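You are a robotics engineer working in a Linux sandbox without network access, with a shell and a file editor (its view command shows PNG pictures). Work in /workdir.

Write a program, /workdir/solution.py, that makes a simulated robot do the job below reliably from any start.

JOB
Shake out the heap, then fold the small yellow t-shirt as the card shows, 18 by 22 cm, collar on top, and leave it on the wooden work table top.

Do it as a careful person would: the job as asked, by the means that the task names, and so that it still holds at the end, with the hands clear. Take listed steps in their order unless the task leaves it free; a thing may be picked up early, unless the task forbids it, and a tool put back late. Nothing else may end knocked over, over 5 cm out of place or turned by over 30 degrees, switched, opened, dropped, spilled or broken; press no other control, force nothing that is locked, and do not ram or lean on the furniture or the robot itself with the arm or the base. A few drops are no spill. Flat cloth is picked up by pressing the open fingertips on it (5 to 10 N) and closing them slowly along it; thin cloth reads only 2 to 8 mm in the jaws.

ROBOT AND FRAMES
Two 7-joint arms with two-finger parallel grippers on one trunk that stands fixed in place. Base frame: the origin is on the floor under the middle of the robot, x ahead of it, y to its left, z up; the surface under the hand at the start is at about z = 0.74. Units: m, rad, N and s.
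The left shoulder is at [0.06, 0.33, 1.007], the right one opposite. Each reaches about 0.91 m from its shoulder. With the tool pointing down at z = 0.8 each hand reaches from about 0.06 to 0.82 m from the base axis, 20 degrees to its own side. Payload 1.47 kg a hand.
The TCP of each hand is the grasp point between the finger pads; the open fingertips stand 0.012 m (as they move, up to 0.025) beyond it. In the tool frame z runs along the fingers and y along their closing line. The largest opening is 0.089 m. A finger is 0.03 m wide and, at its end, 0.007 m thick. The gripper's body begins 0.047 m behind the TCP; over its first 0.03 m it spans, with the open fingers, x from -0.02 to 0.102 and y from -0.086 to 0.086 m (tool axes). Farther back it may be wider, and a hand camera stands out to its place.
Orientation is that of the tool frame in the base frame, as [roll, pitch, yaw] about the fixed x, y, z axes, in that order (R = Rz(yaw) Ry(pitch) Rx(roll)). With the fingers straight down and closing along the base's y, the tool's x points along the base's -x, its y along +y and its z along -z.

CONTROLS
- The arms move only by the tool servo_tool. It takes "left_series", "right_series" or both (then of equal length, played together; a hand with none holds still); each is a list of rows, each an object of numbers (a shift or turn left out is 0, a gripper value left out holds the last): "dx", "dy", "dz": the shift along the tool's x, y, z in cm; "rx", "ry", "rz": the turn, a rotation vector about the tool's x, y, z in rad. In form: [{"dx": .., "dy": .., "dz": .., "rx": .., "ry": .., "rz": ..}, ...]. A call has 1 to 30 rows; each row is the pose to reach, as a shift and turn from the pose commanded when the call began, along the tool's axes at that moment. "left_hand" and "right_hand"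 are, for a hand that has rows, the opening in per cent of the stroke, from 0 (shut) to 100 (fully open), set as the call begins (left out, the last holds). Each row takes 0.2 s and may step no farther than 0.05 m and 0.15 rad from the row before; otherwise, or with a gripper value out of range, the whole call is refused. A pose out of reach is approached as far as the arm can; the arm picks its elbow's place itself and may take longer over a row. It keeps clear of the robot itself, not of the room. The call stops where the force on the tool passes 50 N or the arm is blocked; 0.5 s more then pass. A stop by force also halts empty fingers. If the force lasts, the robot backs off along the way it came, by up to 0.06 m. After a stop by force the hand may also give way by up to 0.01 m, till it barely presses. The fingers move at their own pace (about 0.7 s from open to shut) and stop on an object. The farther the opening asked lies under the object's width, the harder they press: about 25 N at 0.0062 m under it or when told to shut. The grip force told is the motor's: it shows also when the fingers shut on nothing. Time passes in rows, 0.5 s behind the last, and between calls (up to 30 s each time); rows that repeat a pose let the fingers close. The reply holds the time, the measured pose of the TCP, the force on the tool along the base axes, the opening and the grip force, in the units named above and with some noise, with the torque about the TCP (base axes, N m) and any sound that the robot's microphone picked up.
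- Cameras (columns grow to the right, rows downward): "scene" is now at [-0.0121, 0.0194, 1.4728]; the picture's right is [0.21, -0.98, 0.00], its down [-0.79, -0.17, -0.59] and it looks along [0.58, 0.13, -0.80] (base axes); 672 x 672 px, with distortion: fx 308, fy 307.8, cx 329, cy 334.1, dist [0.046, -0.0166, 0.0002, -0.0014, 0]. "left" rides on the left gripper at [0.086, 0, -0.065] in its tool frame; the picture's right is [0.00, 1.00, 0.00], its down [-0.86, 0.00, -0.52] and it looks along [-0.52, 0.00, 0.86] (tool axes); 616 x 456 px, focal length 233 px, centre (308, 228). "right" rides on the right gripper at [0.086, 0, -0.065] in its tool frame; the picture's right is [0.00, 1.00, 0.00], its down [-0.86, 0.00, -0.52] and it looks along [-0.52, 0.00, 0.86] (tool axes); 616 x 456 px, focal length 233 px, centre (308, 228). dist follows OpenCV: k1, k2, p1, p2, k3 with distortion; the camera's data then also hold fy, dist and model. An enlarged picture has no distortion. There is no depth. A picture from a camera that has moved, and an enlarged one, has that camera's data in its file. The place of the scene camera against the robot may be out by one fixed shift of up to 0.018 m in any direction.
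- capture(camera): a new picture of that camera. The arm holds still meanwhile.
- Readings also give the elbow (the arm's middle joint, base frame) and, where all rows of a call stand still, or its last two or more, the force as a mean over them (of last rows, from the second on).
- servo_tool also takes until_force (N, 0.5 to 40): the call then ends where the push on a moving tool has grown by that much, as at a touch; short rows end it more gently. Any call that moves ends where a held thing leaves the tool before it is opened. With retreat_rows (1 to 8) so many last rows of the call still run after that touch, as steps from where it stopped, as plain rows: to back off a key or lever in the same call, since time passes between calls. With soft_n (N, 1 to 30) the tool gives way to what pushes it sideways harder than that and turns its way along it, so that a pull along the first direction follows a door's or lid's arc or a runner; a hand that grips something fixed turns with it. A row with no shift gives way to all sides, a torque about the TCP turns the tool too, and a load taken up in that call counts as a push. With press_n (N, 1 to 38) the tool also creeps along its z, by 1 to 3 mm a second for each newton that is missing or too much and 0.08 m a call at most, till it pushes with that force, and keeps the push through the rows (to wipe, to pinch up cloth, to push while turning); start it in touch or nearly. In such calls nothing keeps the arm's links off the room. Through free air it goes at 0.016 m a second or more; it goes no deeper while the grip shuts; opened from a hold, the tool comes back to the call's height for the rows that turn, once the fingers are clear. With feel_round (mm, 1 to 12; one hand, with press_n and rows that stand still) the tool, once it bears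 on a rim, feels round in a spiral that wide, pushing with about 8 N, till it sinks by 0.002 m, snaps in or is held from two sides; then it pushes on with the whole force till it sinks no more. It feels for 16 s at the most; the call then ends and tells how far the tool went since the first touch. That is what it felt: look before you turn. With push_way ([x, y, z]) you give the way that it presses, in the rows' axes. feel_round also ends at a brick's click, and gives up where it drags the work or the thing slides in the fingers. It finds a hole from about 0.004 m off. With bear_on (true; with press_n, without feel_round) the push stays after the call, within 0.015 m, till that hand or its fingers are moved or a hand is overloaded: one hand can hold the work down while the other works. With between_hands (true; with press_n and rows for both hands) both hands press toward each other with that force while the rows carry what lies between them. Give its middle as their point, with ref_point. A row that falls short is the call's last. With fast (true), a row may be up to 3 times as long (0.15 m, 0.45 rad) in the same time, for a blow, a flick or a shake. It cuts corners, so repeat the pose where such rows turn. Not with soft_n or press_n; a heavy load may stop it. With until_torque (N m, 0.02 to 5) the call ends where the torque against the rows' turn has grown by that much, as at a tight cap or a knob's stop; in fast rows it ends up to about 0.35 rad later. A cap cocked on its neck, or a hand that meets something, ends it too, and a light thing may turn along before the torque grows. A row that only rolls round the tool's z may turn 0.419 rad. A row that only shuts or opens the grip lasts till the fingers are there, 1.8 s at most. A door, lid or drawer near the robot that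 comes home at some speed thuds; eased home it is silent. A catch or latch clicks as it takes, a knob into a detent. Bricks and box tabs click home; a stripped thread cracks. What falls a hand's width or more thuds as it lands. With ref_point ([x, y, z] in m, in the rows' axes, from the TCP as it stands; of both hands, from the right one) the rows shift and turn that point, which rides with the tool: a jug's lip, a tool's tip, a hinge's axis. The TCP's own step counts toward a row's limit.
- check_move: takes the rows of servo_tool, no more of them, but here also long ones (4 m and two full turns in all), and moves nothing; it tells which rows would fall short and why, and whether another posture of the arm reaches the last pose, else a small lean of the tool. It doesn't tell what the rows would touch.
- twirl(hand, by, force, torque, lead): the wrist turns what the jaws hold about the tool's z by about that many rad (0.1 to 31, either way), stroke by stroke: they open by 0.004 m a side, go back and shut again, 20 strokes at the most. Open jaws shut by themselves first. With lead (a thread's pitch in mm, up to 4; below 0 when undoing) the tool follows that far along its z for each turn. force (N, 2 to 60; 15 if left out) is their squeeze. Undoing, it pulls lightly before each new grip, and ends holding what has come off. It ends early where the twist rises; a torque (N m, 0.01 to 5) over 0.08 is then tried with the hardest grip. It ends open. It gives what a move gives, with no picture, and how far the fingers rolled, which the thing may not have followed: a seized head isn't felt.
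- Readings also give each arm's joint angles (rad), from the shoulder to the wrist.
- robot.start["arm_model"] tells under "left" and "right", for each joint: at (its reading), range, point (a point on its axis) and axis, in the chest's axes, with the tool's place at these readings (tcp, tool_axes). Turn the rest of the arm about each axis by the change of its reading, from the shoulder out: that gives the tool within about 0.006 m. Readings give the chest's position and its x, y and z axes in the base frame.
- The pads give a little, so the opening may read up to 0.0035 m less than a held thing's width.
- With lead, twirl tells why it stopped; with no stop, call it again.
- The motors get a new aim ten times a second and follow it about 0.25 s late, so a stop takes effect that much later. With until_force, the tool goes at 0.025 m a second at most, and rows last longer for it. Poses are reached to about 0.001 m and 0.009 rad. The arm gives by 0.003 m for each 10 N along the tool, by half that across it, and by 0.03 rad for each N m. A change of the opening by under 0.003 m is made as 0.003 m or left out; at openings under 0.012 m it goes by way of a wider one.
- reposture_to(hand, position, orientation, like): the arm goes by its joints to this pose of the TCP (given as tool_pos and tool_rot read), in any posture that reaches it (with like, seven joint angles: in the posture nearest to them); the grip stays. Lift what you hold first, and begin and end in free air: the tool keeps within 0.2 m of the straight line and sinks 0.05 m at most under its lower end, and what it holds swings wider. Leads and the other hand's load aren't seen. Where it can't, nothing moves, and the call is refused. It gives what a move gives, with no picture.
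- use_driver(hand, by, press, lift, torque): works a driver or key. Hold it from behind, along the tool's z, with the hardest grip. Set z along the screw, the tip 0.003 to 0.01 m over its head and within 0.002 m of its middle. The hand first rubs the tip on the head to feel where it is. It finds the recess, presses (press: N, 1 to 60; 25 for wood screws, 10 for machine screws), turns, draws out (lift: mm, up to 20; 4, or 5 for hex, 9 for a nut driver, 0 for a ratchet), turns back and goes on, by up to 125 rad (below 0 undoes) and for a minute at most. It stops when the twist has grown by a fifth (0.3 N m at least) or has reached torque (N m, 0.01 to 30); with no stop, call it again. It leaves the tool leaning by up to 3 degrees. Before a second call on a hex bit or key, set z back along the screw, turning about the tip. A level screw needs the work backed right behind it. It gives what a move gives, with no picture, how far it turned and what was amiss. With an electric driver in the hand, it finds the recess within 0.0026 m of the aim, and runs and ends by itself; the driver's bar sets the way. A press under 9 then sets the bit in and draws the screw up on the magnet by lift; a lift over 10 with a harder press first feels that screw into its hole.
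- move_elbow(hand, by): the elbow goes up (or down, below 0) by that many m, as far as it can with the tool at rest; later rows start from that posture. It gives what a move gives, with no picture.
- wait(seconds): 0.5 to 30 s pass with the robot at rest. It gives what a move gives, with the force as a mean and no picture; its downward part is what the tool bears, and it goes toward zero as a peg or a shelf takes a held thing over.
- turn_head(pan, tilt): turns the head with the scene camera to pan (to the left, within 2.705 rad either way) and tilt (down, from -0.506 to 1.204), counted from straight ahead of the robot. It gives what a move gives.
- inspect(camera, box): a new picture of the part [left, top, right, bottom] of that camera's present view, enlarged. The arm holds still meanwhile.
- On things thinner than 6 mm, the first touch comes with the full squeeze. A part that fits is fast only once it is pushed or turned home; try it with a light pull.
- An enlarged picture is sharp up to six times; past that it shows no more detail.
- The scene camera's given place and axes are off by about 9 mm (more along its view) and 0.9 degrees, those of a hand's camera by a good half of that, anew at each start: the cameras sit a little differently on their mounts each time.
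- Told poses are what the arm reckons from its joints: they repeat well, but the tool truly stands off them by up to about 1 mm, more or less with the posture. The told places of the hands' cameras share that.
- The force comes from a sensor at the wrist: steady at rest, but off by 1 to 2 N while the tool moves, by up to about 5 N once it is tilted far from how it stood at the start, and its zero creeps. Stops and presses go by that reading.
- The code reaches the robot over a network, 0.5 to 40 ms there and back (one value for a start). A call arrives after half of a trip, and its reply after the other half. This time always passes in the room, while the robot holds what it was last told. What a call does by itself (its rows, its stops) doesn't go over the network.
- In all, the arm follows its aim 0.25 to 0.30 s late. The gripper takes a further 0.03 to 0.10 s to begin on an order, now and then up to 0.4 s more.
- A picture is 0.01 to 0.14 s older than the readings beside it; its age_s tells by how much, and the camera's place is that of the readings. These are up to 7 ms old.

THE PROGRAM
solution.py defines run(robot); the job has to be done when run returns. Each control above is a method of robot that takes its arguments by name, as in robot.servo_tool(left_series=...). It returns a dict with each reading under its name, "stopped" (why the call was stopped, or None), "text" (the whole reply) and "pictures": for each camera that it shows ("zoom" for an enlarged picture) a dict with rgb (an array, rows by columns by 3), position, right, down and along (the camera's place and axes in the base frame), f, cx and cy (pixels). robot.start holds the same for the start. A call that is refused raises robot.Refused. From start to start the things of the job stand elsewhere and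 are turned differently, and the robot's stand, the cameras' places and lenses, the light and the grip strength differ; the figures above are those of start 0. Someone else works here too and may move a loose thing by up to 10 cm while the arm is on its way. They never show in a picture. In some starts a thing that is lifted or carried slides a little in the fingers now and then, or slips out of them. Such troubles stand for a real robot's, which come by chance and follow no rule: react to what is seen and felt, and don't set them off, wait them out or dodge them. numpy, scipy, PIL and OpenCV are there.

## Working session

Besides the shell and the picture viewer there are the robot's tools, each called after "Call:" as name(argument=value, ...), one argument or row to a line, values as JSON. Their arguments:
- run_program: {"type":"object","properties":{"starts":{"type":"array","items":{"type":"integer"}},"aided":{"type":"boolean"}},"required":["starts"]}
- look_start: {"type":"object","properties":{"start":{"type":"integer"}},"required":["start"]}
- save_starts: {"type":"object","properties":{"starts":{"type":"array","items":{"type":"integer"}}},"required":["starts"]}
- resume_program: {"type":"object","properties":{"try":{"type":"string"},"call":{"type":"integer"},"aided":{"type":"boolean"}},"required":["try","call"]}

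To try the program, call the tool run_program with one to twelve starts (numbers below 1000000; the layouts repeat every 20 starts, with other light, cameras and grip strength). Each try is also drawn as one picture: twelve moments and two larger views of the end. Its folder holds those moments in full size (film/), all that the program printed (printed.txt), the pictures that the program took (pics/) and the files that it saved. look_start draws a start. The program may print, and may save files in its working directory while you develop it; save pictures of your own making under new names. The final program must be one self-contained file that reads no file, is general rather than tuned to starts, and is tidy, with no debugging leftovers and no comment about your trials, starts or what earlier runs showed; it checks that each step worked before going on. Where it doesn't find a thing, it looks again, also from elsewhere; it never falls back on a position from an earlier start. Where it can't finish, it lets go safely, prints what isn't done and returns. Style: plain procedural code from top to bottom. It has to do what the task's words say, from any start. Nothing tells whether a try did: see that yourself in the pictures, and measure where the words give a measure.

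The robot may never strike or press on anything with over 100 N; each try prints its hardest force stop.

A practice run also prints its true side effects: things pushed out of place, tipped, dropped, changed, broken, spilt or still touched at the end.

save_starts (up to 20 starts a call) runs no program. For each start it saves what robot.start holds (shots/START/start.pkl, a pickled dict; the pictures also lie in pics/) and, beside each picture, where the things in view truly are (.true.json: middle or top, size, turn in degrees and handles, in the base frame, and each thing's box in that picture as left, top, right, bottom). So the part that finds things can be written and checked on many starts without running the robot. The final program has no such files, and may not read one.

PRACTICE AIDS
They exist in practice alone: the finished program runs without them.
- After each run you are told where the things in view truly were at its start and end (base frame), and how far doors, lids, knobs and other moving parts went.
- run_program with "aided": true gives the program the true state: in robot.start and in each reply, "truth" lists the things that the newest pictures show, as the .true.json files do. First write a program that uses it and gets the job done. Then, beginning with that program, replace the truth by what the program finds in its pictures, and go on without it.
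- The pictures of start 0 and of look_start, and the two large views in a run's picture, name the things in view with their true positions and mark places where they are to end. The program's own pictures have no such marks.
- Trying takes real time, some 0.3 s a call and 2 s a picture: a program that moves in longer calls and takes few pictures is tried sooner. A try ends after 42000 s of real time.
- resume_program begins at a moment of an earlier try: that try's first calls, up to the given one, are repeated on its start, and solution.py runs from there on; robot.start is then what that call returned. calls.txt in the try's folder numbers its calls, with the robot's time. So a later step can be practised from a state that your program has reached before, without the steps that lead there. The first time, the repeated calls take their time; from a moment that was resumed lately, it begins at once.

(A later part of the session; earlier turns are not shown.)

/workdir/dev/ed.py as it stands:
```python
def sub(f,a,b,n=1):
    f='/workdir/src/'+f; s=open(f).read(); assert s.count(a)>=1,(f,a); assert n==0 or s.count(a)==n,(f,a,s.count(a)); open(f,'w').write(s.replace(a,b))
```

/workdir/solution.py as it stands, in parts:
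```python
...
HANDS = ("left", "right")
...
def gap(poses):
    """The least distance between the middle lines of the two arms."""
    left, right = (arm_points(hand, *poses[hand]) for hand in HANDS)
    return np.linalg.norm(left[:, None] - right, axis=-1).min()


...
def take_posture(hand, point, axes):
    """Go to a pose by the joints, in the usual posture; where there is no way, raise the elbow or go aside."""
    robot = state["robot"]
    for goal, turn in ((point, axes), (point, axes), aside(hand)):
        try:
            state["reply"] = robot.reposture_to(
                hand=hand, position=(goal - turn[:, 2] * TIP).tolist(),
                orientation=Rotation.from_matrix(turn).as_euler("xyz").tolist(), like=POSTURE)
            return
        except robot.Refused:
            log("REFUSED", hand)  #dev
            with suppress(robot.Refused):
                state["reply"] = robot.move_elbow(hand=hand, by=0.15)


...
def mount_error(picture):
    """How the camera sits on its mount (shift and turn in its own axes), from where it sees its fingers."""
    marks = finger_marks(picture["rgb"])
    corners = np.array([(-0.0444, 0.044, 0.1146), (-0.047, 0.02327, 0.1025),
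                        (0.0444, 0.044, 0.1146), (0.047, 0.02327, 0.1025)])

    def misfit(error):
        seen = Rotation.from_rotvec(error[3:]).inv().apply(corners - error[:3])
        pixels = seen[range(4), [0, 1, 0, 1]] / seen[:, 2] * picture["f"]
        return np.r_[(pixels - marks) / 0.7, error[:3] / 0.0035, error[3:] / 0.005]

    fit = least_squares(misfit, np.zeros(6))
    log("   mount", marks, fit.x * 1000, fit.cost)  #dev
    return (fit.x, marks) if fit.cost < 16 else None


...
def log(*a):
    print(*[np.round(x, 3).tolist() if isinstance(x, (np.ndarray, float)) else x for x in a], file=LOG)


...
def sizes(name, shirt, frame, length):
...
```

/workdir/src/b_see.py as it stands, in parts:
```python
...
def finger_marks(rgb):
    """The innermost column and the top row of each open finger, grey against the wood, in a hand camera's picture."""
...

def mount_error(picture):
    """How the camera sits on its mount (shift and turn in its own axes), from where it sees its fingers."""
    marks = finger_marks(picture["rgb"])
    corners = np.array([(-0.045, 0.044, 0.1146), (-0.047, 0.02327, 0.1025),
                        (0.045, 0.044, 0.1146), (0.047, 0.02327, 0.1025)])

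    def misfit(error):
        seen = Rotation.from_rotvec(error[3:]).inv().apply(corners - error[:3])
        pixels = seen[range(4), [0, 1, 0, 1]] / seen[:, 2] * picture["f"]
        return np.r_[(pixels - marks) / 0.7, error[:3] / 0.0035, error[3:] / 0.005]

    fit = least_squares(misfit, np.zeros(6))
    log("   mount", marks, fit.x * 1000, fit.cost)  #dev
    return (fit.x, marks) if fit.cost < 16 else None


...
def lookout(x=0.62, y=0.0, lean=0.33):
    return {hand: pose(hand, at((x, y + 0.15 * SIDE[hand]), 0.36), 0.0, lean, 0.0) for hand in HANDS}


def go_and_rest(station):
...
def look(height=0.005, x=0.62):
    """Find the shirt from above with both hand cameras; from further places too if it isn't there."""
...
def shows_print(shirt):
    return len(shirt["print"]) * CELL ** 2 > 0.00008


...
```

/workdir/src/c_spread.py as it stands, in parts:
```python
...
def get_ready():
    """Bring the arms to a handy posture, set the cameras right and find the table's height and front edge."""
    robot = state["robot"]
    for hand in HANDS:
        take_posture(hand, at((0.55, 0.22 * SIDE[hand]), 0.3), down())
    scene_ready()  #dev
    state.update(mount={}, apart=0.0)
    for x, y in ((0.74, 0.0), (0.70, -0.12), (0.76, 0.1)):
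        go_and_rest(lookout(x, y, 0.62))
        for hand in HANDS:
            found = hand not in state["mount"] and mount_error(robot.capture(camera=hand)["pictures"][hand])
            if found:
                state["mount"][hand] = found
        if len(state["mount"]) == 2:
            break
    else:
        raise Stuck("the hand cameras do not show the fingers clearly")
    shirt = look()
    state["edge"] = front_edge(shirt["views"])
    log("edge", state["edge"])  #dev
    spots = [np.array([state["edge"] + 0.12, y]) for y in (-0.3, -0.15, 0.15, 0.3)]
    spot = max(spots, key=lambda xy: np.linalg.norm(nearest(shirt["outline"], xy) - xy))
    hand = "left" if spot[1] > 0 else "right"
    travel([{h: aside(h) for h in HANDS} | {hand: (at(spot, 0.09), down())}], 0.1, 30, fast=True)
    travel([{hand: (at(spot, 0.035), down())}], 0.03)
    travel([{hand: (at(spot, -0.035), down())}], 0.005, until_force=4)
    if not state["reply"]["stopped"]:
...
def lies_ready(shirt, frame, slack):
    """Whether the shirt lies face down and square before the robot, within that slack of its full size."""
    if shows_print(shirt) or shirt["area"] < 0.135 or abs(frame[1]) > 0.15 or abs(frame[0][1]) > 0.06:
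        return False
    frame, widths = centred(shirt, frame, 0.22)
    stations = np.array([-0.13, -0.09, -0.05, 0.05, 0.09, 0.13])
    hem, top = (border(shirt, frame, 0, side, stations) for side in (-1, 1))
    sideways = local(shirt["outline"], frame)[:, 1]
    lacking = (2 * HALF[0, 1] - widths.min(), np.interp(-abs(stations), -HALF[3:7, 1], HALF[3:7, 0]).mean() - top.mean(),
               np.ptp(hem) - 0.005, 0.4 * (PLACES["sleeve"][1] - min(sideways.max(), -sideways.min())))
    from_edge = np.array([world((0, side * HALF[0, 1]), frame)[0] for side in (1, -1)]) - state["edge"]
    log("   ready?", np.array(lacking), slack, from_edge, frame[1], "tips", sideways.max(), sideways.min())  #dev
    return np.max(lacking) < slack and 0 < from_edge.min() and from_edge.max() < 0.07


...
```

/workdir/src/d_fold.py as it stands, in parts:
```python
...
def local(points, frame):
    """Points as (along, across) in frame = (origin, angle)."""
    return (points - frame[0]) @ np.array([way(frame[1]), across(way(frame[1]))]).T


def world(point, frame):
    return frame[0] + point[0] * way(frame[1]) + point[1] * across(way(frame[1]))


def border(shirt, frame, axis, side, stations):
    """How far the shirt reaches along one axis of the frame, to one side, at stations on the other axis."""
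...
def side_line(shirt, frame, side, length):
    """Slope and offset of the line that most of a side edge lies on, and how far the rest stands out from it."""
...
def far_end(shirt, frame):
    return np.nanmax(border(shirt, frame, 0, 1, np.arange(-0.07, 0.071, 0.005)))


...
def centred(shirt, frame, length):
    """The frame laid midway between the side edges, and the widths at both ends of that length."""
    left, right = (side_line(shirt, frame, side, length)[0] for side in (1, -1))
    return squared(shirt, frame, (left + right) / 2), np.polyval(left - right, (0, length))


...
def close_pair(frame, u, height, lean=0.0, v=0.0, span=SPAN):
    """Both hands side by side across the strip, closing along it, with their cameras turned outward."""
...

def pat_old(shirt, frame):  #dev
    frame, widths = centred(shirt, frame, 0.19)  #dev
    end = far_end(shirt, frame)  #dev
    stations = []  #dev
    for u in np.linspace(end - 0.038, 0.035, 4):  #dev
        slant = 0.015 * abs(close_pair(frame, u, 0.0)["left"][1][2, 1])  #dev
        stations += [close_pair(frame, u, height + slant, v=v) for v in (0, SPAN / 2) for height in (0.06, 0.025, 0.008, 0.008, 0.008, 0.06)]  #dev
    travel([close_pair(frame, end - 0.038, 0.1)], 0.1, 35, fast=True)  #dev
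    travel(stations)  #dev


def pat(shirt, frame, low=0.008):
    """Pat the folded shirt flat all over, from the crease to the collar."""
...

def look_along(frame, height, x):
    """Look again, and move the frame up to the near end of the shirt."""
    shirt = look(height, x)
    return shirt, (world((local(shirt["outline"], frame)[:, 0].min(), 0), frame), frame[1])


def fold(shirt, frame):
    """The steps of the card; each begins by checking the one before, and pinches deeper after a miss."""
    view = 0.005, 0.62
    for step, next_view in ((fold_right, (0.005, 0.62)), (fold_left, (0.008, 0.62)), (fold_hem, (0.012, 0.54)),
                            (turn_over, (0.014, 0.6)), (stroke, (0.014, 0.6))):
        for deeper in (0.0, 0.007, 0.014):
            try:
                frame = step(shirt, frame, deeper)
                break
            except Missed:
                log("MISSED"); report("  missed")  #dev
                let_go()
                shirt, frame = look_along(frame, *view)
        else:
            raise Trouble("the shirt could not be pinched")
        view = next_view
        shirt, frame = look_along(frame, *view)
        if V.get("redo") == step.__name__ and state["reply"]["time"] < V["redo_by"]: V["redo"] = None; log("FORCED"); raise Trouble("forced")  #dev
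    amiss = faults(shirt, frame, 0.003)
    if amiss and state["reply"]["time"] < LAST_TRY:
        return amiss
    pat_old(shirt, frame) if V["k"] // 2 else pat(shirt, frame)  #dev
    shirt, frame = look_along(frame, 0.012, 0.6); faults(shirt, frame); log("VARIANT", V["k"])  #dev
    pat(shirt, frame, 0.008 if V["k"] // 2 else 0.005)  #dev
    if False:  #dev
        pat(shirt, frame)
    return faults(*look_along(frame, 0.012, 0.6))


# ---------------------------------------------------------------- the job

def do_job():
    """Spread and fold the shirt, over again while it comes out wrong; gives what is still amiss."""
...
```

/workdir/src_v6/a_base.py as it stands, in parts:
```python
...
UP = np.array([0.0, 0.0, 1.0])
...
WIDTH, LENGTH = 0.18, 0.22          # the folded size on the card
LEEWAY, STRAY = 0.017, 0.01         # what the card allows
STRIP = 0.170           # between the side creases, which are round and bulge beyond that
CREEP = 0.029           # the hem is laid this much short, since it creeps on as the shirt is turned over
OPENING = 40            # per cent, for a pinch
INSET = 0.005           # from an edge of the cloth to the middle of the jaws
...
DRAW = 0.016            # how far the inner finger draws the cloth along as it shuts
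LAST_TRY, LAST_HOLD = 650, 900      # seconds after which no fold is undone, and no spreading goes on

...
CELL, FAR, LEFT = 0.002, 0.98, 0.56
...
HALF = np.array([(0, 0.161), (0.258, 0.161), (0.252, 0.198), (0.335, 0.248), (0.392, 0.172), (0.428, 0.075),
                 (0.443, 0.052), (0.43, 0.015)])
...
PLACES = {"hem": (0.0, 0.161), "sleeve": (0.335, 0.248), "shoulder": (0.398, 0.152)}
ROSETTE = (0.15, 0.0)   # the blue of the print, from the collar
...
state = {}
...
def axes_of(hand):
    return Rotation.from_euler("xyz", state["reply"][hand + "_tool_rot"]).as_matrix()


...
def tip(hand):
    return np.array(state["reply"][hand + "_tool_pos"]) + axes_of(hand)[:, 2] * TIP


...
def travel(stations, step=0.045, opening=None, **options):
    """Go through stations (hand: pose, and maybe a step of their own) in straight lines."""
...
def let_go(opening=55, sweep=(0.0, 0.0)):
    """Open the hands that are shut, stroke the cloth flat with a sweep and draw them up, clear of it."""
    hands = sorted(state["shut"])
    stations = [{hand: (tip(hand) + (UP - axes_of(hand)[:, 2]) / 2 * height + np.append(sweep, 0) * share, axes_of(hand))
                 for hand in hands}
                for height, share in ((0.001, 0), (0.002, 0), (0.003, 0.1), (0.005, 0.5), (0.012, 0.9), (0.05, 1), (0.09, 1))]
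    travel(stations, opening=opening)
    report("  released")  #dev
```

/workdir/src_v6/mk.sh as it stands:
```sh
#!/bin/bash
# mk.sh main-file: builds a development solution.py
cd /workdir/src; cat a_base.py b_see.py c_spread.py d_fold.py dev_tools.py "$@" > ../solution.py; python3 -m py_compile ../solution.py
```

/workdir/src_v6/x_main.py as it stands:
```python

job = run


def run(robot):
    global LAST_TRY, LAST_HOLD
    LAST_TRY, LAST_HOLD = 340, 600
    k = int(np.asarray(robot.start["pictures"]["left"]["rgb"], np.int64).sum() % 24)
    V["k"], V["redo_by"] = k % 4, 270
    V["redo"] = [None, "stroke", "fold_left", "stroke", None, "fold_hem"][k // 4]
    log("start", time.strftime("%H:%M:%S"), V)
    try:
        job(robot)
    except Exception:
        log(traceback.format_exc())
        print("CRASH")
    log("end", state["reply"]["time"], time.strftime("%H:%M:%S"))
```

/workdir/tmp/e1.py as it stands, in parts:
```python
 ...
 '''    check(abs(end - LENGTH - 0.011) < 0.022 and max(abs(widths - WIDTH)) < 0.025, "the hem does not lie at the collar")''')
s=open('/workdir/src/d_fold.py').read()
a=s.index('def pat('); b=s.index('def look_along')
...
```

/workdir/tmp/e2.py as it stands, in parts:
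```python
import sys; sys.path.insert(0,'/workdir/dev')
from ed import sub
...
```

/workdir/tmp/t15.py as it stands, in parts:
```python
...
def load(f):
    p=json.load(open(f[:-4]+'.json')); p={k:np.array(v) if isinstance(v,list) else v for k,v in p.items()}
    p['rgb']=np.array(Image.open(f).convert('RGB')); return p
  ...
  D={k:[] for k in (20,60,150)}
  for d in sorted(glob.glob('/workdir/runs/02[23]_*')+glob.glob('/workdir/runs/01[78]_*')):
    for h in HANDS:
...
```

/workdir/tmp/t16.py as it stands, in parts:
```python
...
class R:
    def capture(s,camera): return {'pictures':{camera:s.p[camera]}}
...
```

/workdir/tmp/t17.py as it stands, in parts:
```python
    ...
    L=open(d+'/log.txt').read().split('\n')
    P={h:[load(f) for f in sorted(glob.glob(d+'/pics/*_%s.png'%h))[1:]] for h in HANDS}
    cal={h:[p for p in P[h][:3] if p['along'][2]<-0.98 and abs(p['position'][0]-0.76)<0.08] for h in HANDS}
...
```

```bash
cd /workdir; cat > tmp/e3.py <<'EOF'
import sys; sys.path.insert(0,'/workdir/dev')
from ed import sub
s=open('/workdir/src/d_fold.py').read()
a=s.index('def pat_old('); b=s.index('def look_along')
s=s[:a]+'''def pat(shirt, frame):
    """Pat the folded shirt flat all over, from the crease to the collar."""
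    frame, _ = centred(shirt, frame, 0.19)
    places = np.linspace(far_end(shirt, frame) - 0.02, 0.03, 5)
    stations = []
    for count, u in enumerate(places):
        slant = 0.015 * abs(close_pair(frame, u, 0.0)["left"][1][2, 1])
        stations += [close_pair(frame, u, height + slant, v=v * (-1) ** count, span=0.124)
                     for v in (-0.045, -0.015, 0.015, 0.045)
                     for height in (0.064, 0.025, 0.007, 0.007, 0.007, 0.025, 0.064)]
    travel([close_pair(frame, places[0], 0.1)], 0.1, 16, fast=True)
    travel(stations)


def faults(shirt, frame, patted):
    """What is amiss with the folded shirt, measured against the card; with a margin if it is yet to be patted."""
    frame, widths = centred(shirt, frame, 0.19)
    size = np.sort(cv2.minAreaRect(shirt["outline"].astype(np.float32))[1]) + CELL
    crease = border(shirt, frame, 0, 1, np.linspace(-0.07, 0.07, 8))
    strays = [side_line(shirt, frame, side, 0.19)[1] for side in (1, -1)]
    strays += [np.ptp(widths) / 2, (np.nanmax(crease) - np.nanmin(crease)) / 2]
    rosette = local(shirt["print"], frame).mean(0) if shows_print(shirt) else np.zeros(2)
    sizes("end", shirt, frame, 0.22)  #dev
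    log("   END size", size, "widths", widths, "strays", np.array(strays), "rosette", rosette, "top", [t["top_z"] for t in state["reply"].get("truth", []) if "own_corners" in t])  #dev
    print("%s the folded shirt measures %.1f by %.1f cm." % ("Patted," if patted else "Unpatted,", *size * 100))
    growth, leeway = (0.0, LEEWAY) if patted else (GROWTH, LEEWAY - 0.004)
    return [fault for good, fault in (
        (max(abs(size + growth - (WIDTH, LENGTH))) < leeway, "its size is off"),
        (max(strays) < STRAY, "its edges stray"),
        (all(abs(rosette - ROSETTE) < (0.032, 0.025)), "its collar side does not lie smoothly on top")) if not good]


'''+s[b:]
a=s.index('    amiss = faults(shirt, frame, 0.003)'); b=s.index('\n\n# ---------------------------------------------------------------- the job')
s=s[:a]+'''    amiss = faults(shirt, frame, patted=False)
    if amiss and state["reply"]["time"] < LAST_TRY:
        return amiss
    pat(shirt, frame)
    return faults(*look_along(frame, 0.012, 0.6), patted=True)
'''+s[b:]
open('/workdir/src/d_fold.py','w').write(s)
sub('a_base.py','STRIP = 0.170 ','STRIP = 0.169 ')
sub('a_base.py','OPENING = 40 ','GROWTH = (0.002, 0.007)             # what patting adds to the folded size\nOPENING = 40 ')
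sub('a_base.py','LAST_TRY, LAST_HOLD = 650, 900      #','LAST_TRY, LAST_HOLD = 700, 1200     #')
EOF
python3 tmp/e3.py; cat > src/final.sh <<'EOF'
#!/bin/bash
cd /workdir/src; cat a_base.py b_see.py c_spread.py d_fold.py | grep -v '#dev$' > ../solution.py; python3 -m py_compile ../solution.py
EOF
chmod +x src/final.sh; src/final.sh; wc -l solution.py; awk 'length>120{print FILENAME": "FNR": "length}' solution.py; python3 -m pyflakes solution.py 2>&1 | head; grep -n "log(\|report(\|mark(\|shot(\|sizes(\|V\[\|V\.\|time\.\|truth" solution.py; sed -n '/^# -* measuring the flat/,$p' solution.py
```

```text
1048 solution.py
solution.py: 253: 121
solution.py: 255: 126
solution.py: 747: 121
solution.py: 924: 121
solution.py: 947: 121
python3.13: No module named pyflakes
329:    reds = [np.log(rgb[..., 0].astype(np.float32) + 8) for rgb, _ in views]
394:        red = np.log(rgb[..., 0] + 8.0)
# ---------------------------------------------------------------- measuring the flat shirt

def local(points, frame):
    """Points as (along, across) in frame = (origin, angle)."""
    return (points - frame[0]) @ np.array([way(frame[1]), across(way(frame[1]))]).T


def world(point, frame):
    return frame[0] + point[0] * way(frame[1]) + point[1] * across(way(frame[1]))


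def border(shirt, frame, axis, side, stations):
    """How far the shirt reaches along one axis of the frame, to one side, at stations on the other axis."""
    points = local(shirt["outline"], frame)
    reach = [points[abs(points[:, 1 - axis] - s) < 0.003, axis] * side for s in stations]
    if sum(len(r) > 0 for r in reach) < 0.7 * len(reach):
        raise Trouble("an edge of the shirt is not where it should be")
    return side * np.array([r.max() + CELL / 2 if len(r) else np.nan for r in reach])


def side_line(shirt, frame, side, length):
    """Slope and offset of the line that most of a side edge lies on, and how far the rest stands out from it."""
    stations = np.arange(0.03, length, 0.01)
    values = border(shirt, frame, 1, side, stations)
    line = least_squares(lambda p: np.nan_to_num(np.polyval(p, stations) - values), (0.0, np.nanmedian(values)),
                         loss="soft_l1", f_scale=0.002).x
    return line, np.nanmax((values - np.polyval(line, stations)) * side)


def near_end(shirt, frame, v=0.0, spread=0.07):
    return np.nanmedian(border(shirt, frame, 0, -1, v + np.linspace(-spread, spread, 9)))


def far_end(shirt, frame):
    return np.nanmax(border(shirt, frame, 0, 1, np.arange(-0.07, 0.071, 0.005)))


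def squared(shirt, frame, line):
    """The frame laid along this line, with its origin at the near end of the shirt."""
    frame = world((0, line[1]), frame), frame[1] + np.arctan(line[0])
    return world((near_end(shirt, frame), 0), frame), frame[1]


def centred(shirt, frame, length):
    """The frame laid midway between the side edges, and the widths at both ends of that length."""
    left, right = (side_line(shirt, frame, side, length)[0] for side in (1, -1))
    return squared(shirt, frame, (left + right) / 2), np.polyval(left - right, (0, length))


# ---------------------------------------------------------------- folding

def arc(start, end, rise, share):
    """A point on the way of a fold, which leaves start and comes down on end."""
    return start + (end - start) * (1 - np.cos(np.pi * share)) / 2 + UP * rise * np.sin(np.pi * share)


def check(good, fault):
    if not good:
        raise Trouble(fault)


def fold_side(shirt, frame, deeper, side, crease):
    """Take the sleeve and the hem corner of one side and lay them in, over a crease given as a line."""
    far_hand, near_hand = HANDS if side > 0 else HANDS[::-1]
    points = local(shirt["outline"], frame) * (1, side)
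    sleeve = points[points[:, 1] > points[:, 1].max() - 0.006].mean(0)
    check(abs(sleeve - PLACES["sleeve"]).max() < 0.08, "a sleeve does not lie out flat")
    stations = {near_hand: near_end(shirt, frame, 0.125 * side, 0.015) + 0.018,
                far_hand: np.clip(sleeve[0] + 0.002, 0.32, 0.345)}
    spots, ends, rises = {}, {}, {}
    for hand, u in stations.items():
        jaws = side * np.nanmean(border(shirt, frame, 1, side, u + np.array([-0.008, 0, 0.008]))) - INSET - deeper
        jaws -= 0.005 * (hand == near_hand)
        width = side * np.polyval(crease, u)
        spots[hand] = world((u, side * jaws), frame)
        end = (u + 0.004, side * (2 * width - jaws + (0.028 if hand == near_hand else 0.025)))
        ends[hand] = at(world(end, frame), 0.022 if hand == near_hand or side < 0 else 0.028)
        rises[hand] = 0.55 * (jaws - DRAW - width)
    for lean in (0.08, 0.2, 0.3, 0.4):
        poses = {hand: pinch_pose(hand, spots[hand], frame[1], lean if hand == near_hand else 0.08) for hand in HANDS}
        if gap(hover(poses, 0.055)) > 0.125:
            break
    pinch(poses, approach=0.055)
    starts = {hand: tip(hand) for hand in HANDS}
    sweep = -side * across(way(frame[1])) * 0.04
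    stations = []
    for share in np.linspace(0, 1, 10)[1:]:
        points = {hand: arc(starts[hand], ends[hand], rises[hand], share) for hand in HANDS}
        turned = min(2 * share, 1)
        swing = (1 - turned) * lean * way(frame[1]) + turned * 0.64 * way(azimuth(near_hand, points[near_hand]))
        tilt = down(frame[1], np.linalg.norm(swing), angle_of(swing))
        ahead = pose(far_hand, points[far_hand] + np.append(sweep, 0) * share, frame[1], 0.08, frame[1])[1]
        stations.append({near_hand: (points[near_hand], tilt), far_hand: (points[far_hand], ahead)})
    travel(stations[:4], 0.047)
    travel(stations[4:], 0.047)
    let_go(45, sweep)
    travel([{far_hand: pose(far_hand, tip(far_hand) + (0, 0.18 * side, 0.02), frame[1])},
            {near_hand: pose(near_hand, tip(near_hand), frame[1], 0.1)}], 0.1, fast=True)


def fold_right(shirt, frame, deeper):
    """The first side in."""
    frame, widths = centred(shirt, frame, 0.22)
    state["body"] = widths.mean()
    fold_side(shirt, frame, deeper, -1, (0, -STRIP / 2 - 0.005))
    return frame


def fold_left(shirt, frame, deeper):
    """The other side in, over a crease at the card's width from the first."""
    frame = squared(shirt, frame, side_line(shirt, frame, 1, 0.22)[0] - (0, state["body"] / 2))
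    crease, stray = side_line(shirt, frame, -1, 0.40)
    check(max(abs(np.polyval(crease, (0, 0.4)) + STRIP / 2)) < 0.028 and stray < 0.016, "the first side lies askew")
    fold_side(shirt, frame, deeper, 1, crease + (0, STRIP))
    return frame


def close_pair(frame, u, height, lean=0.0, v=0.0, span=SPAN):
    """Both hands side by side across the strip, closing along it, with their cameras turned outward."""
    poses = {}
    for hand in HANDS:
        point, heading = at(world((u, v + span / 2 * SIDE[hand]), frame), height), frame[1] + SIDE[hand] * np.pi / 2
        for forward in np.arange(lean, 1.0, 0.02):
            swing = forward * way(frame[1]) - 0.1 * way(heading)
            axes = down(heading, np.linalg.norm(swing), angle_of(swing))
            if reaches(hand, point + (0.008, 0, 0), axes):
                break
        poses[hand] = point, axes
    return poses


def table_edge(frame):
    return (state["edge"] - frame[0][0]) / np.cos(frame[1])


def fold_hem(shirt, frame, deeper):
    """Take the hem in both hands, draw the shirt nearer and lay the hem up to the collar."""
    frame, widths = centred(shirt, frame, 0.40)
    check(max(abs(widths - (WIDTH + STRIP) / 2)) < 0.022, "the sides are not folded in to the right width")
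    check(all(side_line(shirt, frame, side, 0.40)[1] < 0.016 for side in (1, -1)), "a sleeve sticks out")
    hem = np.mean([near_end(shirt, frame, side * SPAN / 2, 0.008) for side in (1, -1)])
    deeper += 0.007
    pinch(close_pair(frame, hem + INSET + deeper, 0.004, 0.08), thickness=0.0018)
    edge = table_edge(frame)
    travel([close_pair(frame, u, height) for u, height in
            ((hem, 0.03), (edge - 0.075, 0.19), (edge + 0.03, 0.17), (edge + 0.11, 0.14))])
    held = combine([plan_view(hand, 0.006) for hand in HANDS])
    check(held and 0.2 < far_end(held, frame) - edge < 0.32, "the collar is not where it should be")
    frame, _ = centred(held, (world((far_end(held, frame) - 0.22, 0), frame), frame[1]), 0.18)
    end = far_end(held, frame) - CREEP - BITE - deeper
    travel([close_pair(frame, end - back, height) for back, height in ((0.05, 0.09), (0.012, 0.052), (0, 0.032))], 0.035)
    let_go(45, way(frame[1]) * 0.035)
    return frame


def turn_over(shirt, frame, deeper):
    """Take all layers at the open end, let the folded shirt hang and lay it down on its other face."""
    frame, widths = centred(shirt, frame, 0.19)
    end, edge = far_end(shirt, frame), table_edge(frame)
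    check(abs(end - LENGTH - 0.011) < 0.022 and max(abs(widths - WIDTH)) < 0.025, "the hem does not lie at the collar")
    span = WIDTH - 0.046
    pinch(close_pair(frame, end - 0.051 - deeper / 2, 0.01, -0.1, span=span), 56, 10, 0.006)
    travel([close_pair(frame, u, height, lean, span=span) for u, height, lean in
            ((end - 0.048, 0.05, 0), (end - 0.035, 0.16, 0.15), (edge + 0.3, 0.24, 0.4), (edge + 0.38, 0.23, 0.6))])
    travel([close_pair(frame, edge + u, height, 0.4, span=span) for u, height in
            ((0.37, 0.17), (0.28, 0.09), (0.205, 0.058), (0.175, 0.04))], 0.04)
    let_go(55, -way(frame[1]) * 0.035)
    return frame


def stroke(shirt, frame, deeper):
    """Stroke the collar out lightly, away from the crease."""
    frame, _ = centred(shirt, frame, 0.19)
    check(shows_print(shirt) and abs(far_end(shirt, frame) - LENGTH) < 0.035, "the shirt did not turn over in one piece")
    travel([close_pair(frame, 0.12, 0.1)], 0.1, 20, fast=True)
    travel([close_pair(frame, u, height) for u, height in
            ((0.12, 0.07), (0.12, 0.033), (0.06, 0.029), (0.0, 0.022), (-0.015, 0.03), (0.0, 0.09))], 0.03)
    return frame


def pat(shirt, frame):
    """Pat the folded shirt flat all over, from the crease to the collar."""
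    frame, _ = centred(shirt, frame, 0.19)
    places = np.linspace(far_end(shirt, frame) - 0.02, 0.03, 5)
    stations = []
    for count, u in enumerate(places):
        slant = 0.015 * abs(close_pair(frame, u, 0.0)["left"][1][2, 1])
        stations += [close_pair(frame, u, height + slant, v=v * (-1) ** count, span=0.124)
                     for v in (-0.045, -0.015, 0.015, 0.045)
                     for height in (0.064, 0.025, 0.007, 0.007, 0.007, 0.025, 0.064)]
    travel([close_pair(frame, places[0], 0.1)], 0.1, 16, fast=True)
    travel(stations)


def faults(shirt, frame, patted):
    """What is amiss with the folded shirt, measured against the card; with a margin if it is yet to be patted."""
    frame, widths = centred(shirt, frame, 0.19)
    size = np.sort(cv2.minAreaRect(shirt["outline"].astype(np.float32))[1]) + CELL
    crease = border(shirt, frame, 0, 1, np.linspace(-0.07, 0.07, 8))
    strays = [side_line(shirt, frame, side, 0.19)[1] for side in (1, -1)]
    strays += [np.ptp(widths) / 2, (np.nanmax(crease) - np.nanmin(crease)) / 2]
    rosette = local(shirt["print"], frame).mean(0) if shows_print(shirt) else np.zeros(2)
    print("%s the folded shirt measures %.1f by %.1f cm." % ("Patted," if patted else "Unpatted,", *size * 100))
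    growth, leeway = (0.0, LEEWAY) if patted else (GROWTH, LEEWAY - 0.004)
    return [fault for good, fault in (
        (max(abs(size + growth - (WIDTH, LENGTH))) < leeway, "its size is off"),
        (max(strays) < STRAY, "its edges stray"),
        (all(abs(rosette - ROSETTE) < (0.032, 0.025)), "its collar side does not lie smoothly on top")) if not good]


def look_along(frame, height, x):
    """Look again, and move the frame up to the near end of the shirt."""
    shirt = look(height, x)
    return shirt, (world((local(shirt["outline"], frame)[:, 0].min(), 0), frame), frame[1])


def fold(shirt, frame):
    """The steps of the card; each begins by checking the one before, and pinches deeper after a miss."""
    view = 0.005, 0.62
    for step, next_view in ((fold_right, (0.005, 0.62)), (fold_left, (0.008, 0.62)), (fold_hem, (0.012, 0.54)),
                            (turn_over, (0.014, 0.6)), (stroke, (0.014, 0.6))):
        for deeper in (0.0, 0.007, 0.014):
            try:
                frame = step(shirt, frame, deeper)
                break
            except Missed:
                let_go()
                shirt, frame = look_along(frame, *view)
        else:
            raise Trouble("the shirt could not be pinched")
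        view = next_view
        shirt, frame = look_along(frame, *view)
    amiss = faults(shirt, frame, patted=False)
    if amiss and state["reply"]["time"] < LAST_TRY:
        return amiss
    pat(shirt, frame)
    return faults(*look_along(frame, 0.012, 0.6), patted=True)


# ---------------------------------------------------------------- the job

def do_job():
    """Spread and fold the shirt, over again while it comes out wrong; gives what is still amiss."""
    get_ready()
    while True:
        shirt, frame = spread()
        try:
            amiss = fold(shirt, frame)
        except Trouble as trouble:
            amiss = [str(trouble)]
            recover()
        if not amiss or state["reply"]["time"] > LAST_TRY:
            return amiss
        print("Beginning again:", "; ".join(amiss))
        state["held"] = []


def clear_hands():
    """Put down whatever is still held, and take both hands away from the table."""
    try:
        if state["shut"]:
            recover()
        travel([{hand: aside(hand) for hand in HANDS}], opening=100)
    except (Trouble, state["robot"].Refused) as trouble:
        print("The hands could not be cleared:", trouble)


def run(robot):
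    state.update(robot=robot, reply=robot.start, table=0.74, shut=set(), held=[])
    try:
        amiss = do_job()
    except (Trouble, Stuck, robot.Refused) as trouble:
        amiss = [str(trouble)]
    clear_hands()
    print("Not done: " + "; ".join(amiss) if amiss else "The shirt is folded.")
```

```bash
cd /workdir; sed -n '253p;255p' solution.py; cat > tmp/e4.py <<'EOF'
import sys; sys.path.insert(0,'/workdir/dev')
from ed import sub
sub('d_fold.py','''    growth, leeway = (0.0, LEEWAY) if patted else (GROWTH, LEEWAY - 0.004)
''','''    growth, share = (0.0, 1.0) if patted else (GROWTH, 0.8)
''')
sub('d_fold.py',') < leeway, "its size',') < LEEWAY * share, "its size')
sub('d_fold.py','(max(strays) < STRAY, ','(max(strays) < STRAY * share, ')
sub('d_fold.py','''    travel([close_pair(frame, end - back, height) for back, height in ((0.05, 0.09), (0.012, 0.052), (0, 0.032))], 0.035)''',
'''    travel([close_pair(frame, end - back, height) for back, height in
            ((0.05, 0.09), (0.012, 0.052), (0, 0.032))], 0.035)''')
sub('d_fold.py','"the shirt did not turn over in one piece"','"the shirt did not turn over whole"')
sub('a_base.py','''    stations = [{hand: (tip(hand) + (UP - axes_of(hand)[:, 2]) / 2 * height + np.append(sweep, 0) * share, axes_of(hand))
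                 for hand in hands}
                for height, share in ((0.001, 0), (0.002, 0), (0.003, 0.1), (0.005, 0.5), (0.012, 0.9), (0.05, 1), (0.09, 1))]
''','''    back = {hand: (UP - axes_of(hand)[:, 2]) / 2 for hand in hands}
    steps = (0.001, 0), (0.002, 0), (0.003, 0.1), (0.005, 0.5), (0.012, 0.9), (0.05, 1), (0.09, 1)
    stations = [{hand: (tip(hand) + back[hand] * height + np.append(sweep, 0) * share, axes_of(hand)) for hand in hands}
                for height, share in steps]
''')
sub('c_spread.py','''    lacking = (2 * HALF[0, 1] - widths.min(), np.interp(-abs(stations), -HALF[3:7, 1], HALF[3:7, 0]).mean() - top.mean(),
               np.ptp(hem) - 0.005, 0.4 * (PLACES["sleeve"][1] - min(sideways.max(), -sideways.min())))''',
'''    full_length = np.interp(-abs(stations), -HALF[3:7, 1], HALF[3:7, 0]).mean()
    lacking = (2 * HALF[0, 1] - widths.min(), full_length - top.mean(), np.ptp(hem) - 0.005,
               0.4 * (PLACES["sleeve"][1] - min(sideways.max(), -sideways.min())))''')
EOF
python3 tmp/e4.py; src/final.sh; awk 'length>120{print FILENAME": "FNR": "length}' solution.py; for v in a b c; do python3 tmp/t6.py $v | grep -v "near\|gap" | head; done
cat > tmp/t18.py <<'EOF'
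import glob,re,numpy as np
exec(open('/workdir/solution.py').read())
for d in sorted(glob.glob('/workdir/runs/02[23]_*')+glob.glob('/workdir/runs/018_*')):
    L=open(d+'/log.txt').read().split('\n'); mids=sorted(glob.glob(d+'/m*_midway.npz')); k=0; o=d[-7:]
    for i,l in enumerate(L):
        if 'collar seen' not in l: continue
        j=max(n for n in range(i) if L[n].startswith('## two'))
        m=re.match(r'## two frame (\[.*\]) (.*)',L[j]); frame=(np.array(eval(m[1])),float(m[2]))
        held={'outline':np.load(mids[k])['outline']}; k+=1
        a=world((far_end(held,frame),0),frame)
        f,_=centred(held,(world((far_end(held,frame)-0.22,0),frame),frame[1]),0.18)
        o+=' %s %.3f'%(np.round((world((far_end(held,f),0),f)-a)*1000).tolist(),f[1]-frame[1])
    print(o)
EOF
python3 tmp/t18.py | paste - - - | cut -c1-220
```

```text
    stations = [{hand: (tip(hand) + (UP - axes_of(hand)[:, 2]) / 2 * height + np.append(sweep, 0) * share, axes_of(hand))
                for height, share in ((0.001, 0), (0.002, 0), (0.003, 0.1), (0.005, 0.5), (0.012, 0.9), (0.05, 1), (0.09, 1))]
Putting the shirt down again: the shoulders are not where they were laid
Putting the shirt down again: the shoulders are not where they were laid
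Unpatted, the folded shirt measures 17.6 by 21.8 cm.
Patted, the folded shirt measures 17.6 by 21.8 cm.
The shirt is folded.
224.3 139
Putting the shirt down again: the shoulders are not where they were laid
Unpatted, the folded shirt measures 17.6 by 21.8 cm.
Patted, the folded shirt measures 17.6 by 21.8 cm.
The shirt is folded.
208.1 133
Unpatted, the folded shirt measures 17.6 by 21.8 cm.
Patted, the folded shirt measures 17.6 by 21.8 cm.
The shirt is folded.
113.90000000000003 65
start32 [-3.0, -18.0] -0.060	start33 [-2.0, -18.0] -0.053	start34 [1.0, -7.0] -0.042
start35	start36 [-1.0, -3.0] -0.024	start37 [1.0, 9.0] 0.019
start38 [-0.0, -21.0] -0.053	start39	start40 [0.0, 5.0] -0.005
start41	start42 [2.0, -5.0] -0.044	start43 [1.0, -21.0] -0.049
start44 [1.0, 1.0] -0.044	start45 [-0.0, -5.0] -0.018	start46 [12.0, -4.0] -0.006
start47 [-1.0, -11.0] -0.025	start48 [-0.0, -4.0] -0.000	start49 [1.0, -2.0] 0.014
start50 [0.0, 0.0] 0.010	start51 [-0.0, 8.0] -0.003	start52 [0.0, -3.0] 0.011
start53 [-1.0, -1.0] -0.017	start54 [-0.0, -5.0] -0.008	start55 [-1.0, -12.0] -0.015
start56 [-1.0, -3.0] -0.019	start57 [-1.0, -2.0] -0.024 [-2.0, 4.0] -0.031	start58 [2.0, 24.0] 0.043
start59 [0.0, 9.0] -0.013 [-1.0, -6.0] -0.030	start60 [0.0, 9.0] 0.001 [-0.0, -9.0] -0.026	start61 [-2.0, -8.0] -0.039 [1.0, 17.0] 0.037
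start62 [0.0, -0.0] -0.006 [-0.0, -2.0] -0.007	start63 [-1.0, 1.0] -0.018 [-0.0, -23.0] -0.068	start64 [-1.0, -6.0] -0.025
start65 [1.0, -6.0] -0.038	start66 [-1.0, -7.0] -0.044 [2.0, -10.0] -0.042	start67 [-1.0, -5.0] -0.012 [-0.0, -5.0] -0.002
```

```bash
cd /workdir; cat > tmp/t19.py <<'EOF'
import glob,json,numpy as np
from PIL import Image
exec(open('/workdir/solution.py').read().replace('    return (fit.x, marks) if fit.cost < 16 else None','    return fit.x, marks, fit.cost'))
C=[];bad=[]
for d in sorted(glob.glob('/workdir/runs/02[23]_*')+glob.glob('/workdir/runs/01[78]_*')):
    for h in HANDS:
        M=[]
        for f in sorted(glob.glob(d+'/pics/*_%s.png'%h))[1:4]:
            p=json.load(open(f[:-4]+'.json')); p['rgb']=np.array(Image.open(f).convert('RGB'))
            if p['along'][2]>-0.98 or abs(p['position'][0]-0.76)>0.08: continue
            x,m,c=mount_error(p); C.append(c); M.append(m)
            if c>9: print(f,m,round(c,1))
        if len(M)>1: bad.append(np.ptp(M,axis=0).max())
print(len(C),np.percentile(C,(50,90,100)),np.round(bad,1))
EOF
python3 tmp/t19.py
```

```text
/workdir/runs/018_start34/pics/009_right.png [-83.75  34.    79.    35.5 ] 9.8
/workdir/runs/018_start34/pics/013_right.png [-84.25  34.25  79.25  35.5 ] 9.0
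/workdir/runs/018_start37/pics/008_left.png [-88.    56.25  99.    49.5 ] 10.7
106 [ 2.2845013   6.57247953 10.66918684] [0.5 1.8 0.2 0.8 0.5 0.5 0.8 0.5 1.8 0.8 0.8 0.5 0.2 1.2]
```

```bash
cd /workdir; cat > tmp/e5.py <<'EOF'
import sys; sys.path.insert(0,'/workdir/dev')
from ed import sub
sub('b_see.py','''def mount_error(picture):
    """How the camera sits on its mount (shift and turn in its own axes), from where it sees its fingers."""
    marks = finger_marks(picture["rgb"])
''','''def mount_error(pictures):
    """How a camera sits on its mount (shift and turn in its own axes), from where it sees its fingers."""
    marks = np.median([finger_marks(picture["rgb"]) for picture in pictures], 0)
    log("   marks", *[finger_marks(picture["rgb"]) for picture in pictures])  #dev
''')
sub('b_see.py','/ seen[:, 2] * picture["f"]','/ seen[:, 2] * pictures[0]["f"]')
sub('b_see.py','    return (fit.x, marks) if fit.cost < 16 else None','    return fit.x * (fit.cost < 20), marks')
s=open('/workdir/src/c_spread.py').read()
a=s.index('    state.update(mount={}'); b=s.index('    shirt = look()\n    state["edge"]')
s=s[:a]+'''    pictures = {hand: [] for hand in HANDS}
    for y, lean in ((-0.12, 0.74), (-0.06, 0.5), (0.0, 0.62)):
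        go_and_rest(lookout(0.74, y, lean))
        for hand in HANDS:
            pictures[hand].append(robot.capture(camera=hand)["pictures"][hand])
    state.update(mount={hand: mount_error(pictures[hand]) for hand in HANDS}, apart=0.0)
'''+s[b:]
open('/workdir/src/c_spread.py','w').write(s)
EOF
python3 tmp/e5.py; src/mk.sh x_main.py; python3 tmp/t6.py c | head -20; head -24 tmp/fake/log.txt | cut -c1-170;  src/final.sh; python3 - <<'EOF'
exec(open('/workdir/solution.py').read())
state['table']=0.74
for y, lean in ((-0.12, 0.74), (-0.06, 0.5), (0.0, 0.62)):
    st=lookout(0.74,y,lean); print(y,lean,{h:round(float(np.arccos(-p[1][2,2])),2) for h,p in st.items()},round(gap(st),3))
EOF
for v in a c; do python3 tmp/t6.py $v | head; done; sed -n '/^def get_ready/,/^# ---/p' solution.py
```

```text
  gap 24 0.122 [ 0.45 -0.05  0.78] [0.76 0.04 0.78]
   near 25 31 5 [0.45 0.05 0.95] [ 0.49 -0.04  0.99] 0.11 [ 0.37  0.06  0.21  2.65 -0.48 -0.22  1.09] [ 0.73  1.13 -0.31  1.09 -0.23  0.44  0.85]
   near 25 31 5 [0.45 0.05 0.95] [ 0.49 -0.03  1.  ] 0.101 [ 0.37  0.06  0.21  2.65 -0.48 -0.22  1.09] [ 0.74  1.15 -0.31  1.02 -0.23  0.49  0.86]
   near 25 31 6 [0.45 0.05 0.95] [ 0.52 -0.01  1.01] 0.106 [ 0.37  0.06  0.21  2.65 -0.48 -0.22  1.09] [ 0.77  1.05 -0.31  1.1  -0.24  0.51  0.86]
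  gap 25 0.101 [0.43 0.01 0.86] [0.74 0.08 0.86]
   near 26 31 6 [0.47 0.03 0.95] [ 0.51 -0.01  1.05] 0.105 [0.32 0.04 0.39 2.46 0.02 0.27 0.69] [ 0.79  0.95 -0.31  1.18 -0.26  0.53  0.86]
   near 26 15 5 [0.42 0.01 1.02] [ 0.47 -0.03  1.06] 0.075 [ 0.49  0.16  0.22  2.18 -0.05  0.71  0.75] [ 0.79  0.95 -0.31  1.18 -0.26  0.53  0.86]
  gap 26 0.075 [0.44 0.   0.87] [ 0.75 -0.11  0.89]
   near 34 6 31 [0.52 0.02 0.96] [0.48 0.06 0.89] 0.09 [ 0.81  1.13 -0.42  1.16 -0.3   0.32  1.  ] [ 0.85  0.42 -0.04  2.31 -0.05 -0.17  0.88]
   near 34 6 31 [0.52 0.02 0.96] [0.48 0.04 0.89] 0.086 [ 0.81  1.13 -0.42  1.16 -0.3   0.32  1.  ] [ 0.84  0.41 -0.03  2.36 -0.05 -0.24  0.86]
   near 34 6 31 [0.52 0.02 0.96] [0.47 0.03 0.89] 0.084 [ 0.81  1.13 -0.42  1.16 -0.3   0.32  1.  ] [ 0.82  0.4  -0.03  2.41 -0.04 -0.31  0.84]
   near 34 6 31 [0.52 0.02 0.96] [0.47 0.02 0.89] 0.084 [ 0.81  1.13 -0.42  1.16 -0.3   0.32  1.  ] [ 0.81  0.38 -0.03  2.44 -0.04 -0.32  0.83]
   near 34 6 31 [0.52 0.02 0.96] [0.47 0.01 0.89] 0.084 [ 0.81  1.13 -0.42  1.16 -0.3   0.32  1.  ] [ 0.8   0.37 -0.03  2.46 -0.05 -0.33  0.81]
   near 34 6 31 [0.52 0.02 0.96] [ 0.47 -0.    0.89] 0.091 [ 0.81  1.13 -0.42  1.16 -0.3   0.32  1.  ] [ 0.78  0.36 -0.04  2.5  -0.04 -0.36  0.79]
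   near 34 6 31 [0.52 0.02 0.96] [ 0.47 -0.01  0.88] 0.1 [ 0.81  1.13 -0.42  1.16 -0.3   0.32  1.  ] [ 0.77  0.38 -0.04  2.52 -0.04 -0.4   0.77]
   near 34 6 31 [0.52 0.02 0.96] [ 0.47 -0.02  0.87] 0.11 [ 0.81  1.13 -0.42  1.16 -0.3   0.32  1.  ] [ 0.76  0.41 -0.03  2.52 -0.03 -0.43  0.76]
  gap 34 0.084 [ 0.76 -0.06  0.79] [0.45 0.02 0.78]
   near 35 6 31 [0.52 0.02 0.96] [ 0.47 -0.02  0.87] 0.111 [ 0.81  1.13 -0.43  1.16 -0.3   0.32  1.  ] [ 0.76  0.41 -0.03  2.52 -0.03 -0.43  0.76]
   near 35 6 31 [0.52 0.02 0.96] [ 0.47 -0.02  0.87] 0.111 [ 0.82  1.13 -0.43  1.17 -0.29  0.32  1.  ] [ 0.76  0.41 -0.03  2.52 -0.03 -0.43  0.76]
   near 35 6 31 [0.52 0.02 0.97] [ 0.47 -0.02  0.87] 0.11 [ 0.82  1.13 -0.43  1.15 -0.29  0.33  1.  ] [ 0.76  0.41 -0.03  2.52 -0.03 -0.43  0.76]
start 04:13:43 {'k': 0, 'redo_by': 270, 'redo': None}
      servo 3 rows 1.1 s 0 real   
      servo 1 rows 0.7 s 0 real   
      servo 1 rows 0.7 s 0 real   
      servo 1 rows 0.7 s 0 real   
      servo 1 rows 0.7 s 0 real   
      servo 1 rows 0.7 s 0 real   
   marks [-89.75, 52.75, 91.0, 53.25] [-90.25, 53.25, 91.0, 53.25] [-90.25, 53.25, 91.0, 53.25]
   mount [-90.25, 53.25, 91.0, 53.25] [-0.178, -0.397, -1.058, -0.016, -0.048, 0.013] 0.055
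   marks [-90.25, 53.25, 91.0, 53.25] [-90.25, 53.25, 91.0, 53.25] [-90.25, 53.25, 91.0, 53.25]
   mount [-90.25, 53.25, 91.0, 53.25] [-0.178, -0.397, -1.058, -0.016, -0.048, 0.013] 0.055
      servo 2 rows 0.9 s 0 real   
      servo 1 rows 0.7 s 0 real   
look t 6.2 | l [0.62, 0.15, 1.1] F [0, 0, 0.0] w 0.089 | r [0.62, -0.15, 1.1] F [0, 0, 0.0] w 0.089
        Q [np.float64(0.3691216445707191), np.float64(0.10908222544482882), np.float64(-0.013326421027656223), np.float64(1.5662757960648068), np.float64(-0.1219608723625
edge 0.404
      servo 4 rows 1.3 s 0 real   
      servo 2 rows 0.9 s 0 real   
      servo 15 rows 3.5 s 0 real touch MISS 0.035 
touch t 11.9 | l [0.524, 0.3, 0.74] F [0, 0, 6.0] w 0.026699999999999998 | r [0.4, -0.46, 1.12] F [0, 0, 0.0] w 0.026699999999999998
        Q [np.float64(0.06928209071413247), np.float64(0.33921120281795225), np.float64(-0.004554863748850172), np.float64(2.2647058199570917), np.float64(0.0030624420990
table 0.742
      servo 2 rows 0.9 s 0 real   
      servo 4 rows 1.3 s 0 real   
-0.12 0.74 {'left': 0.74, 'right': 0.74} 0.3
-0.06 0.5 {'left': 0.5, 'right': 0.5} 0.3
0.0 0.62 {'left': 0.62, 'right': 0.62} 0.3
  gap 53 0.131 [0.61 0.15 1.12] [ 0.61 -0.15  1.12]
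  gap 66 0.14 [0.82 0.02 0.78] [0.46 0.01 0.78]
Putting the shirt down again: the shoulders are not where they were laid
Putting the shirt down again: the shoulders are not where they were laid
  gap 97 0.122 [ 0.45 -0.05  0.78] [0.76 0.03 0.78]
   near 98 31 6 [0.45 0.05 0.95] [ 0.53 -0.02  0.97] 0.111 [ 0.37  0.05  0.21  2.65 -0.48 -0.22  1.09] [ 0.73  1.13 -0.31  1.09 -0.23  0.43  0.85]
   near 98 31 5 [0.45 0.05 0.95] [ 0.49 -0.03  1.  ] 0.102 [ 0.37  0.05  0.21  2.65 -0.48 -0.22  1.09] [ 0.74  1.15 -0.31  1.03 -0.23  0.48  0.86]
   near 98 31 6 [0.45 0.05 0.95] [ 0.52 -0.01  1.01] 0.107 [ 0.37  0.05  0.21  2.65 -0.48 -0.22  1.09] [ 0.77  1.05 -0.31  1.11 -0.24  0.5   0.86]
  gap 98 0.102 [0.43 0.01 0.86] [0.74 0.07 0.86]
   near 99 31 6 [0.47 0.03 0.95] [ 0.51 -0.01  1.05] 0.106 [0.32 0.04 0.38 2.46 0.02 0.27 0.69] [ 0.79  0.95 -0.31  1.19 -0.26  0.53  0.86]
  gap 23 0.122 [ 0.45 -0.05  0.78] [0.76 0.04 0.78]
   near 24 31 5 [0.45 0.05 0.95] [ 0.49 -0.04  0.99] 0.11 [ 0.37  0.06  0.21  2.65 -0.48 -0.22  1.09] [ 0.73  1.13 -0.31  1.09 -0.23  0.44  0.85]
   near 24 31 5 [0.45 0.05 0.95] [ 0.49 -0.03  1.  ] 0.101 [ 0.37  0.06  0.21  2.65 -0.48 -0.22  1.09] [ 0.74  1.15 -0.31  1.02 -0.23  0.49  0.86]
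   near 24 31 6 [0.45 0.05 0.95] [ 0.52 -0.01  1.01] 0.106 [ 0.37  0.06  0.21  2.65 -0.48 -0.22  1.09] [ 0.77  1.05 -0.31  1.1  -0.24  0.51  0.86]
  gap 24 0.101 [0.43 0.01 0.86] [0.74 0.08 0.86]
   near 25 31 6 [0.47 0.03 0.95] [ 0.51 -0.01  1.05] 0.105 [0.32 0.04 0.39 2.46 0.02 0.27 0.69] [ 0.79  0.95 -0.31  1.18 -0.26  0.53  0.86]
   near 25 15 5 [0.42 0.01 1.02] [ 0.47 -0.03  1.06] 0.075 [ 0.49  0.16  0.22  2.18 -0.05  0.71  0.75] [ 0.79  0.95 -0.31  1.18 -0.26  0.53  0.86]
  gap 25 0.075 [0.44 0.   0.87] [ 0.75 -0.11  0.89]
   near 33 6 31 [0.52 0.02 0.96] [0.48 0.06 0.89] 0.09 [ 0.81  1.13 -0.42  1.16 -0.3   0.32  1.  ] [ 0.85  0.42 -0.04  2.31 -0.05 -0.17  0.88]
   near 33 6 31 [0.52 0.02 0.96] [0.48 0.04 0.89] 0.086 [ 0.81  1.13 -0.42  1.16 -0.3   0.32  1.  ] [ 0.84  0.41 -0.03  2.36 -0.05 -0.24  0.86]
def get_ready():
    """Bring the arms to a handy posture, set the cameras right and find the table's height and front edge."""
    robot = state["robot"]
    for hand in HANDS:
        take_posture(hand, at((0.55, 0.22 * SIDE[hand]), 0.3), down())
    pictures = {hand: [] for hand in HANDS}
    for y, lean in ((-0.12, 0.74), (-0.06, 0.5), (0.0, 0.62)):
        go_and_rest(lookout(0.74, y, lean))
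        for hand in HANDS:
            pictures[hand].append(robot.capture(camera=hand)["pictures"][hand])
    state.update(mount={hand: mount_error(pictures[hand]) for hand in HANDS}, apart=0.0)
    shirt = look()
    state["edge"] = front_edge(shirt["views"])
    spots = [np.array([state["edge"] + 0.12, y]) for y in (-0.3, -0.15, 0.15, 0.3)]
    spot = max(spots, key=lambda xy: np.linalg.norm(nearest(shirt["outline"], xy) - xy))
    hand = "left" if spot[1] > 0 else "right"
    travel([{h: aside(h) for h in HANDS} | {hand: (at(spot, 0.09), down())}], 0.1, 30, fast=True)
    travel([{hand: (at(spot, 0.035), down())}], 0.03)
    travel([{hand: (at(spot, -0.035), down())}], 0.005, until_force=4)
    if not state["reply"]["stopped"]:
        raise Stuck("the table top was not felt")
    state["table"] = tip(hand)[2] + 0.0003 * max(state["reply"][hand + "_wrist_force"][2], 0)
    travel([raised([hand], 0.09)])
    go_and_rest(lookout())
    state["apart"] = disagreement([plan_view(hand, 0.0) for hand in HANDS])


# ---------------------------------------------------------------- shaking out and spreading
```

```bash
cd /workdir; for v in a b c; do python3 tmp/t6.py $v 2>&1 | grep -v "near\|gap" | tail -4; done; grep -c "#dev\|log(" solution.py; cp solution.py final_v1.py; cp -r src src_v7
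```

```text
Unpatted, the folded shirt measures 17.6 by 21.8 cm.
Patted, the folded shirt measures 17.6 by 21.8 cm.
The shirt is folded.
227.30000000000004 143
Unpatted, the folded shirt measures 17.6 by 21.8 cm.
Patted, the folded shirt measures 17.6 by 21.8 cm.
The shirt is folded.
211.10000000000002 137
Unpatted, the folded shirt measures 17.6 by 21.8 cm.
Patted, the folded shirt measures 17.6 by 21.8 cm.
The shirt is folded.
116.90000000000003 69
2
```

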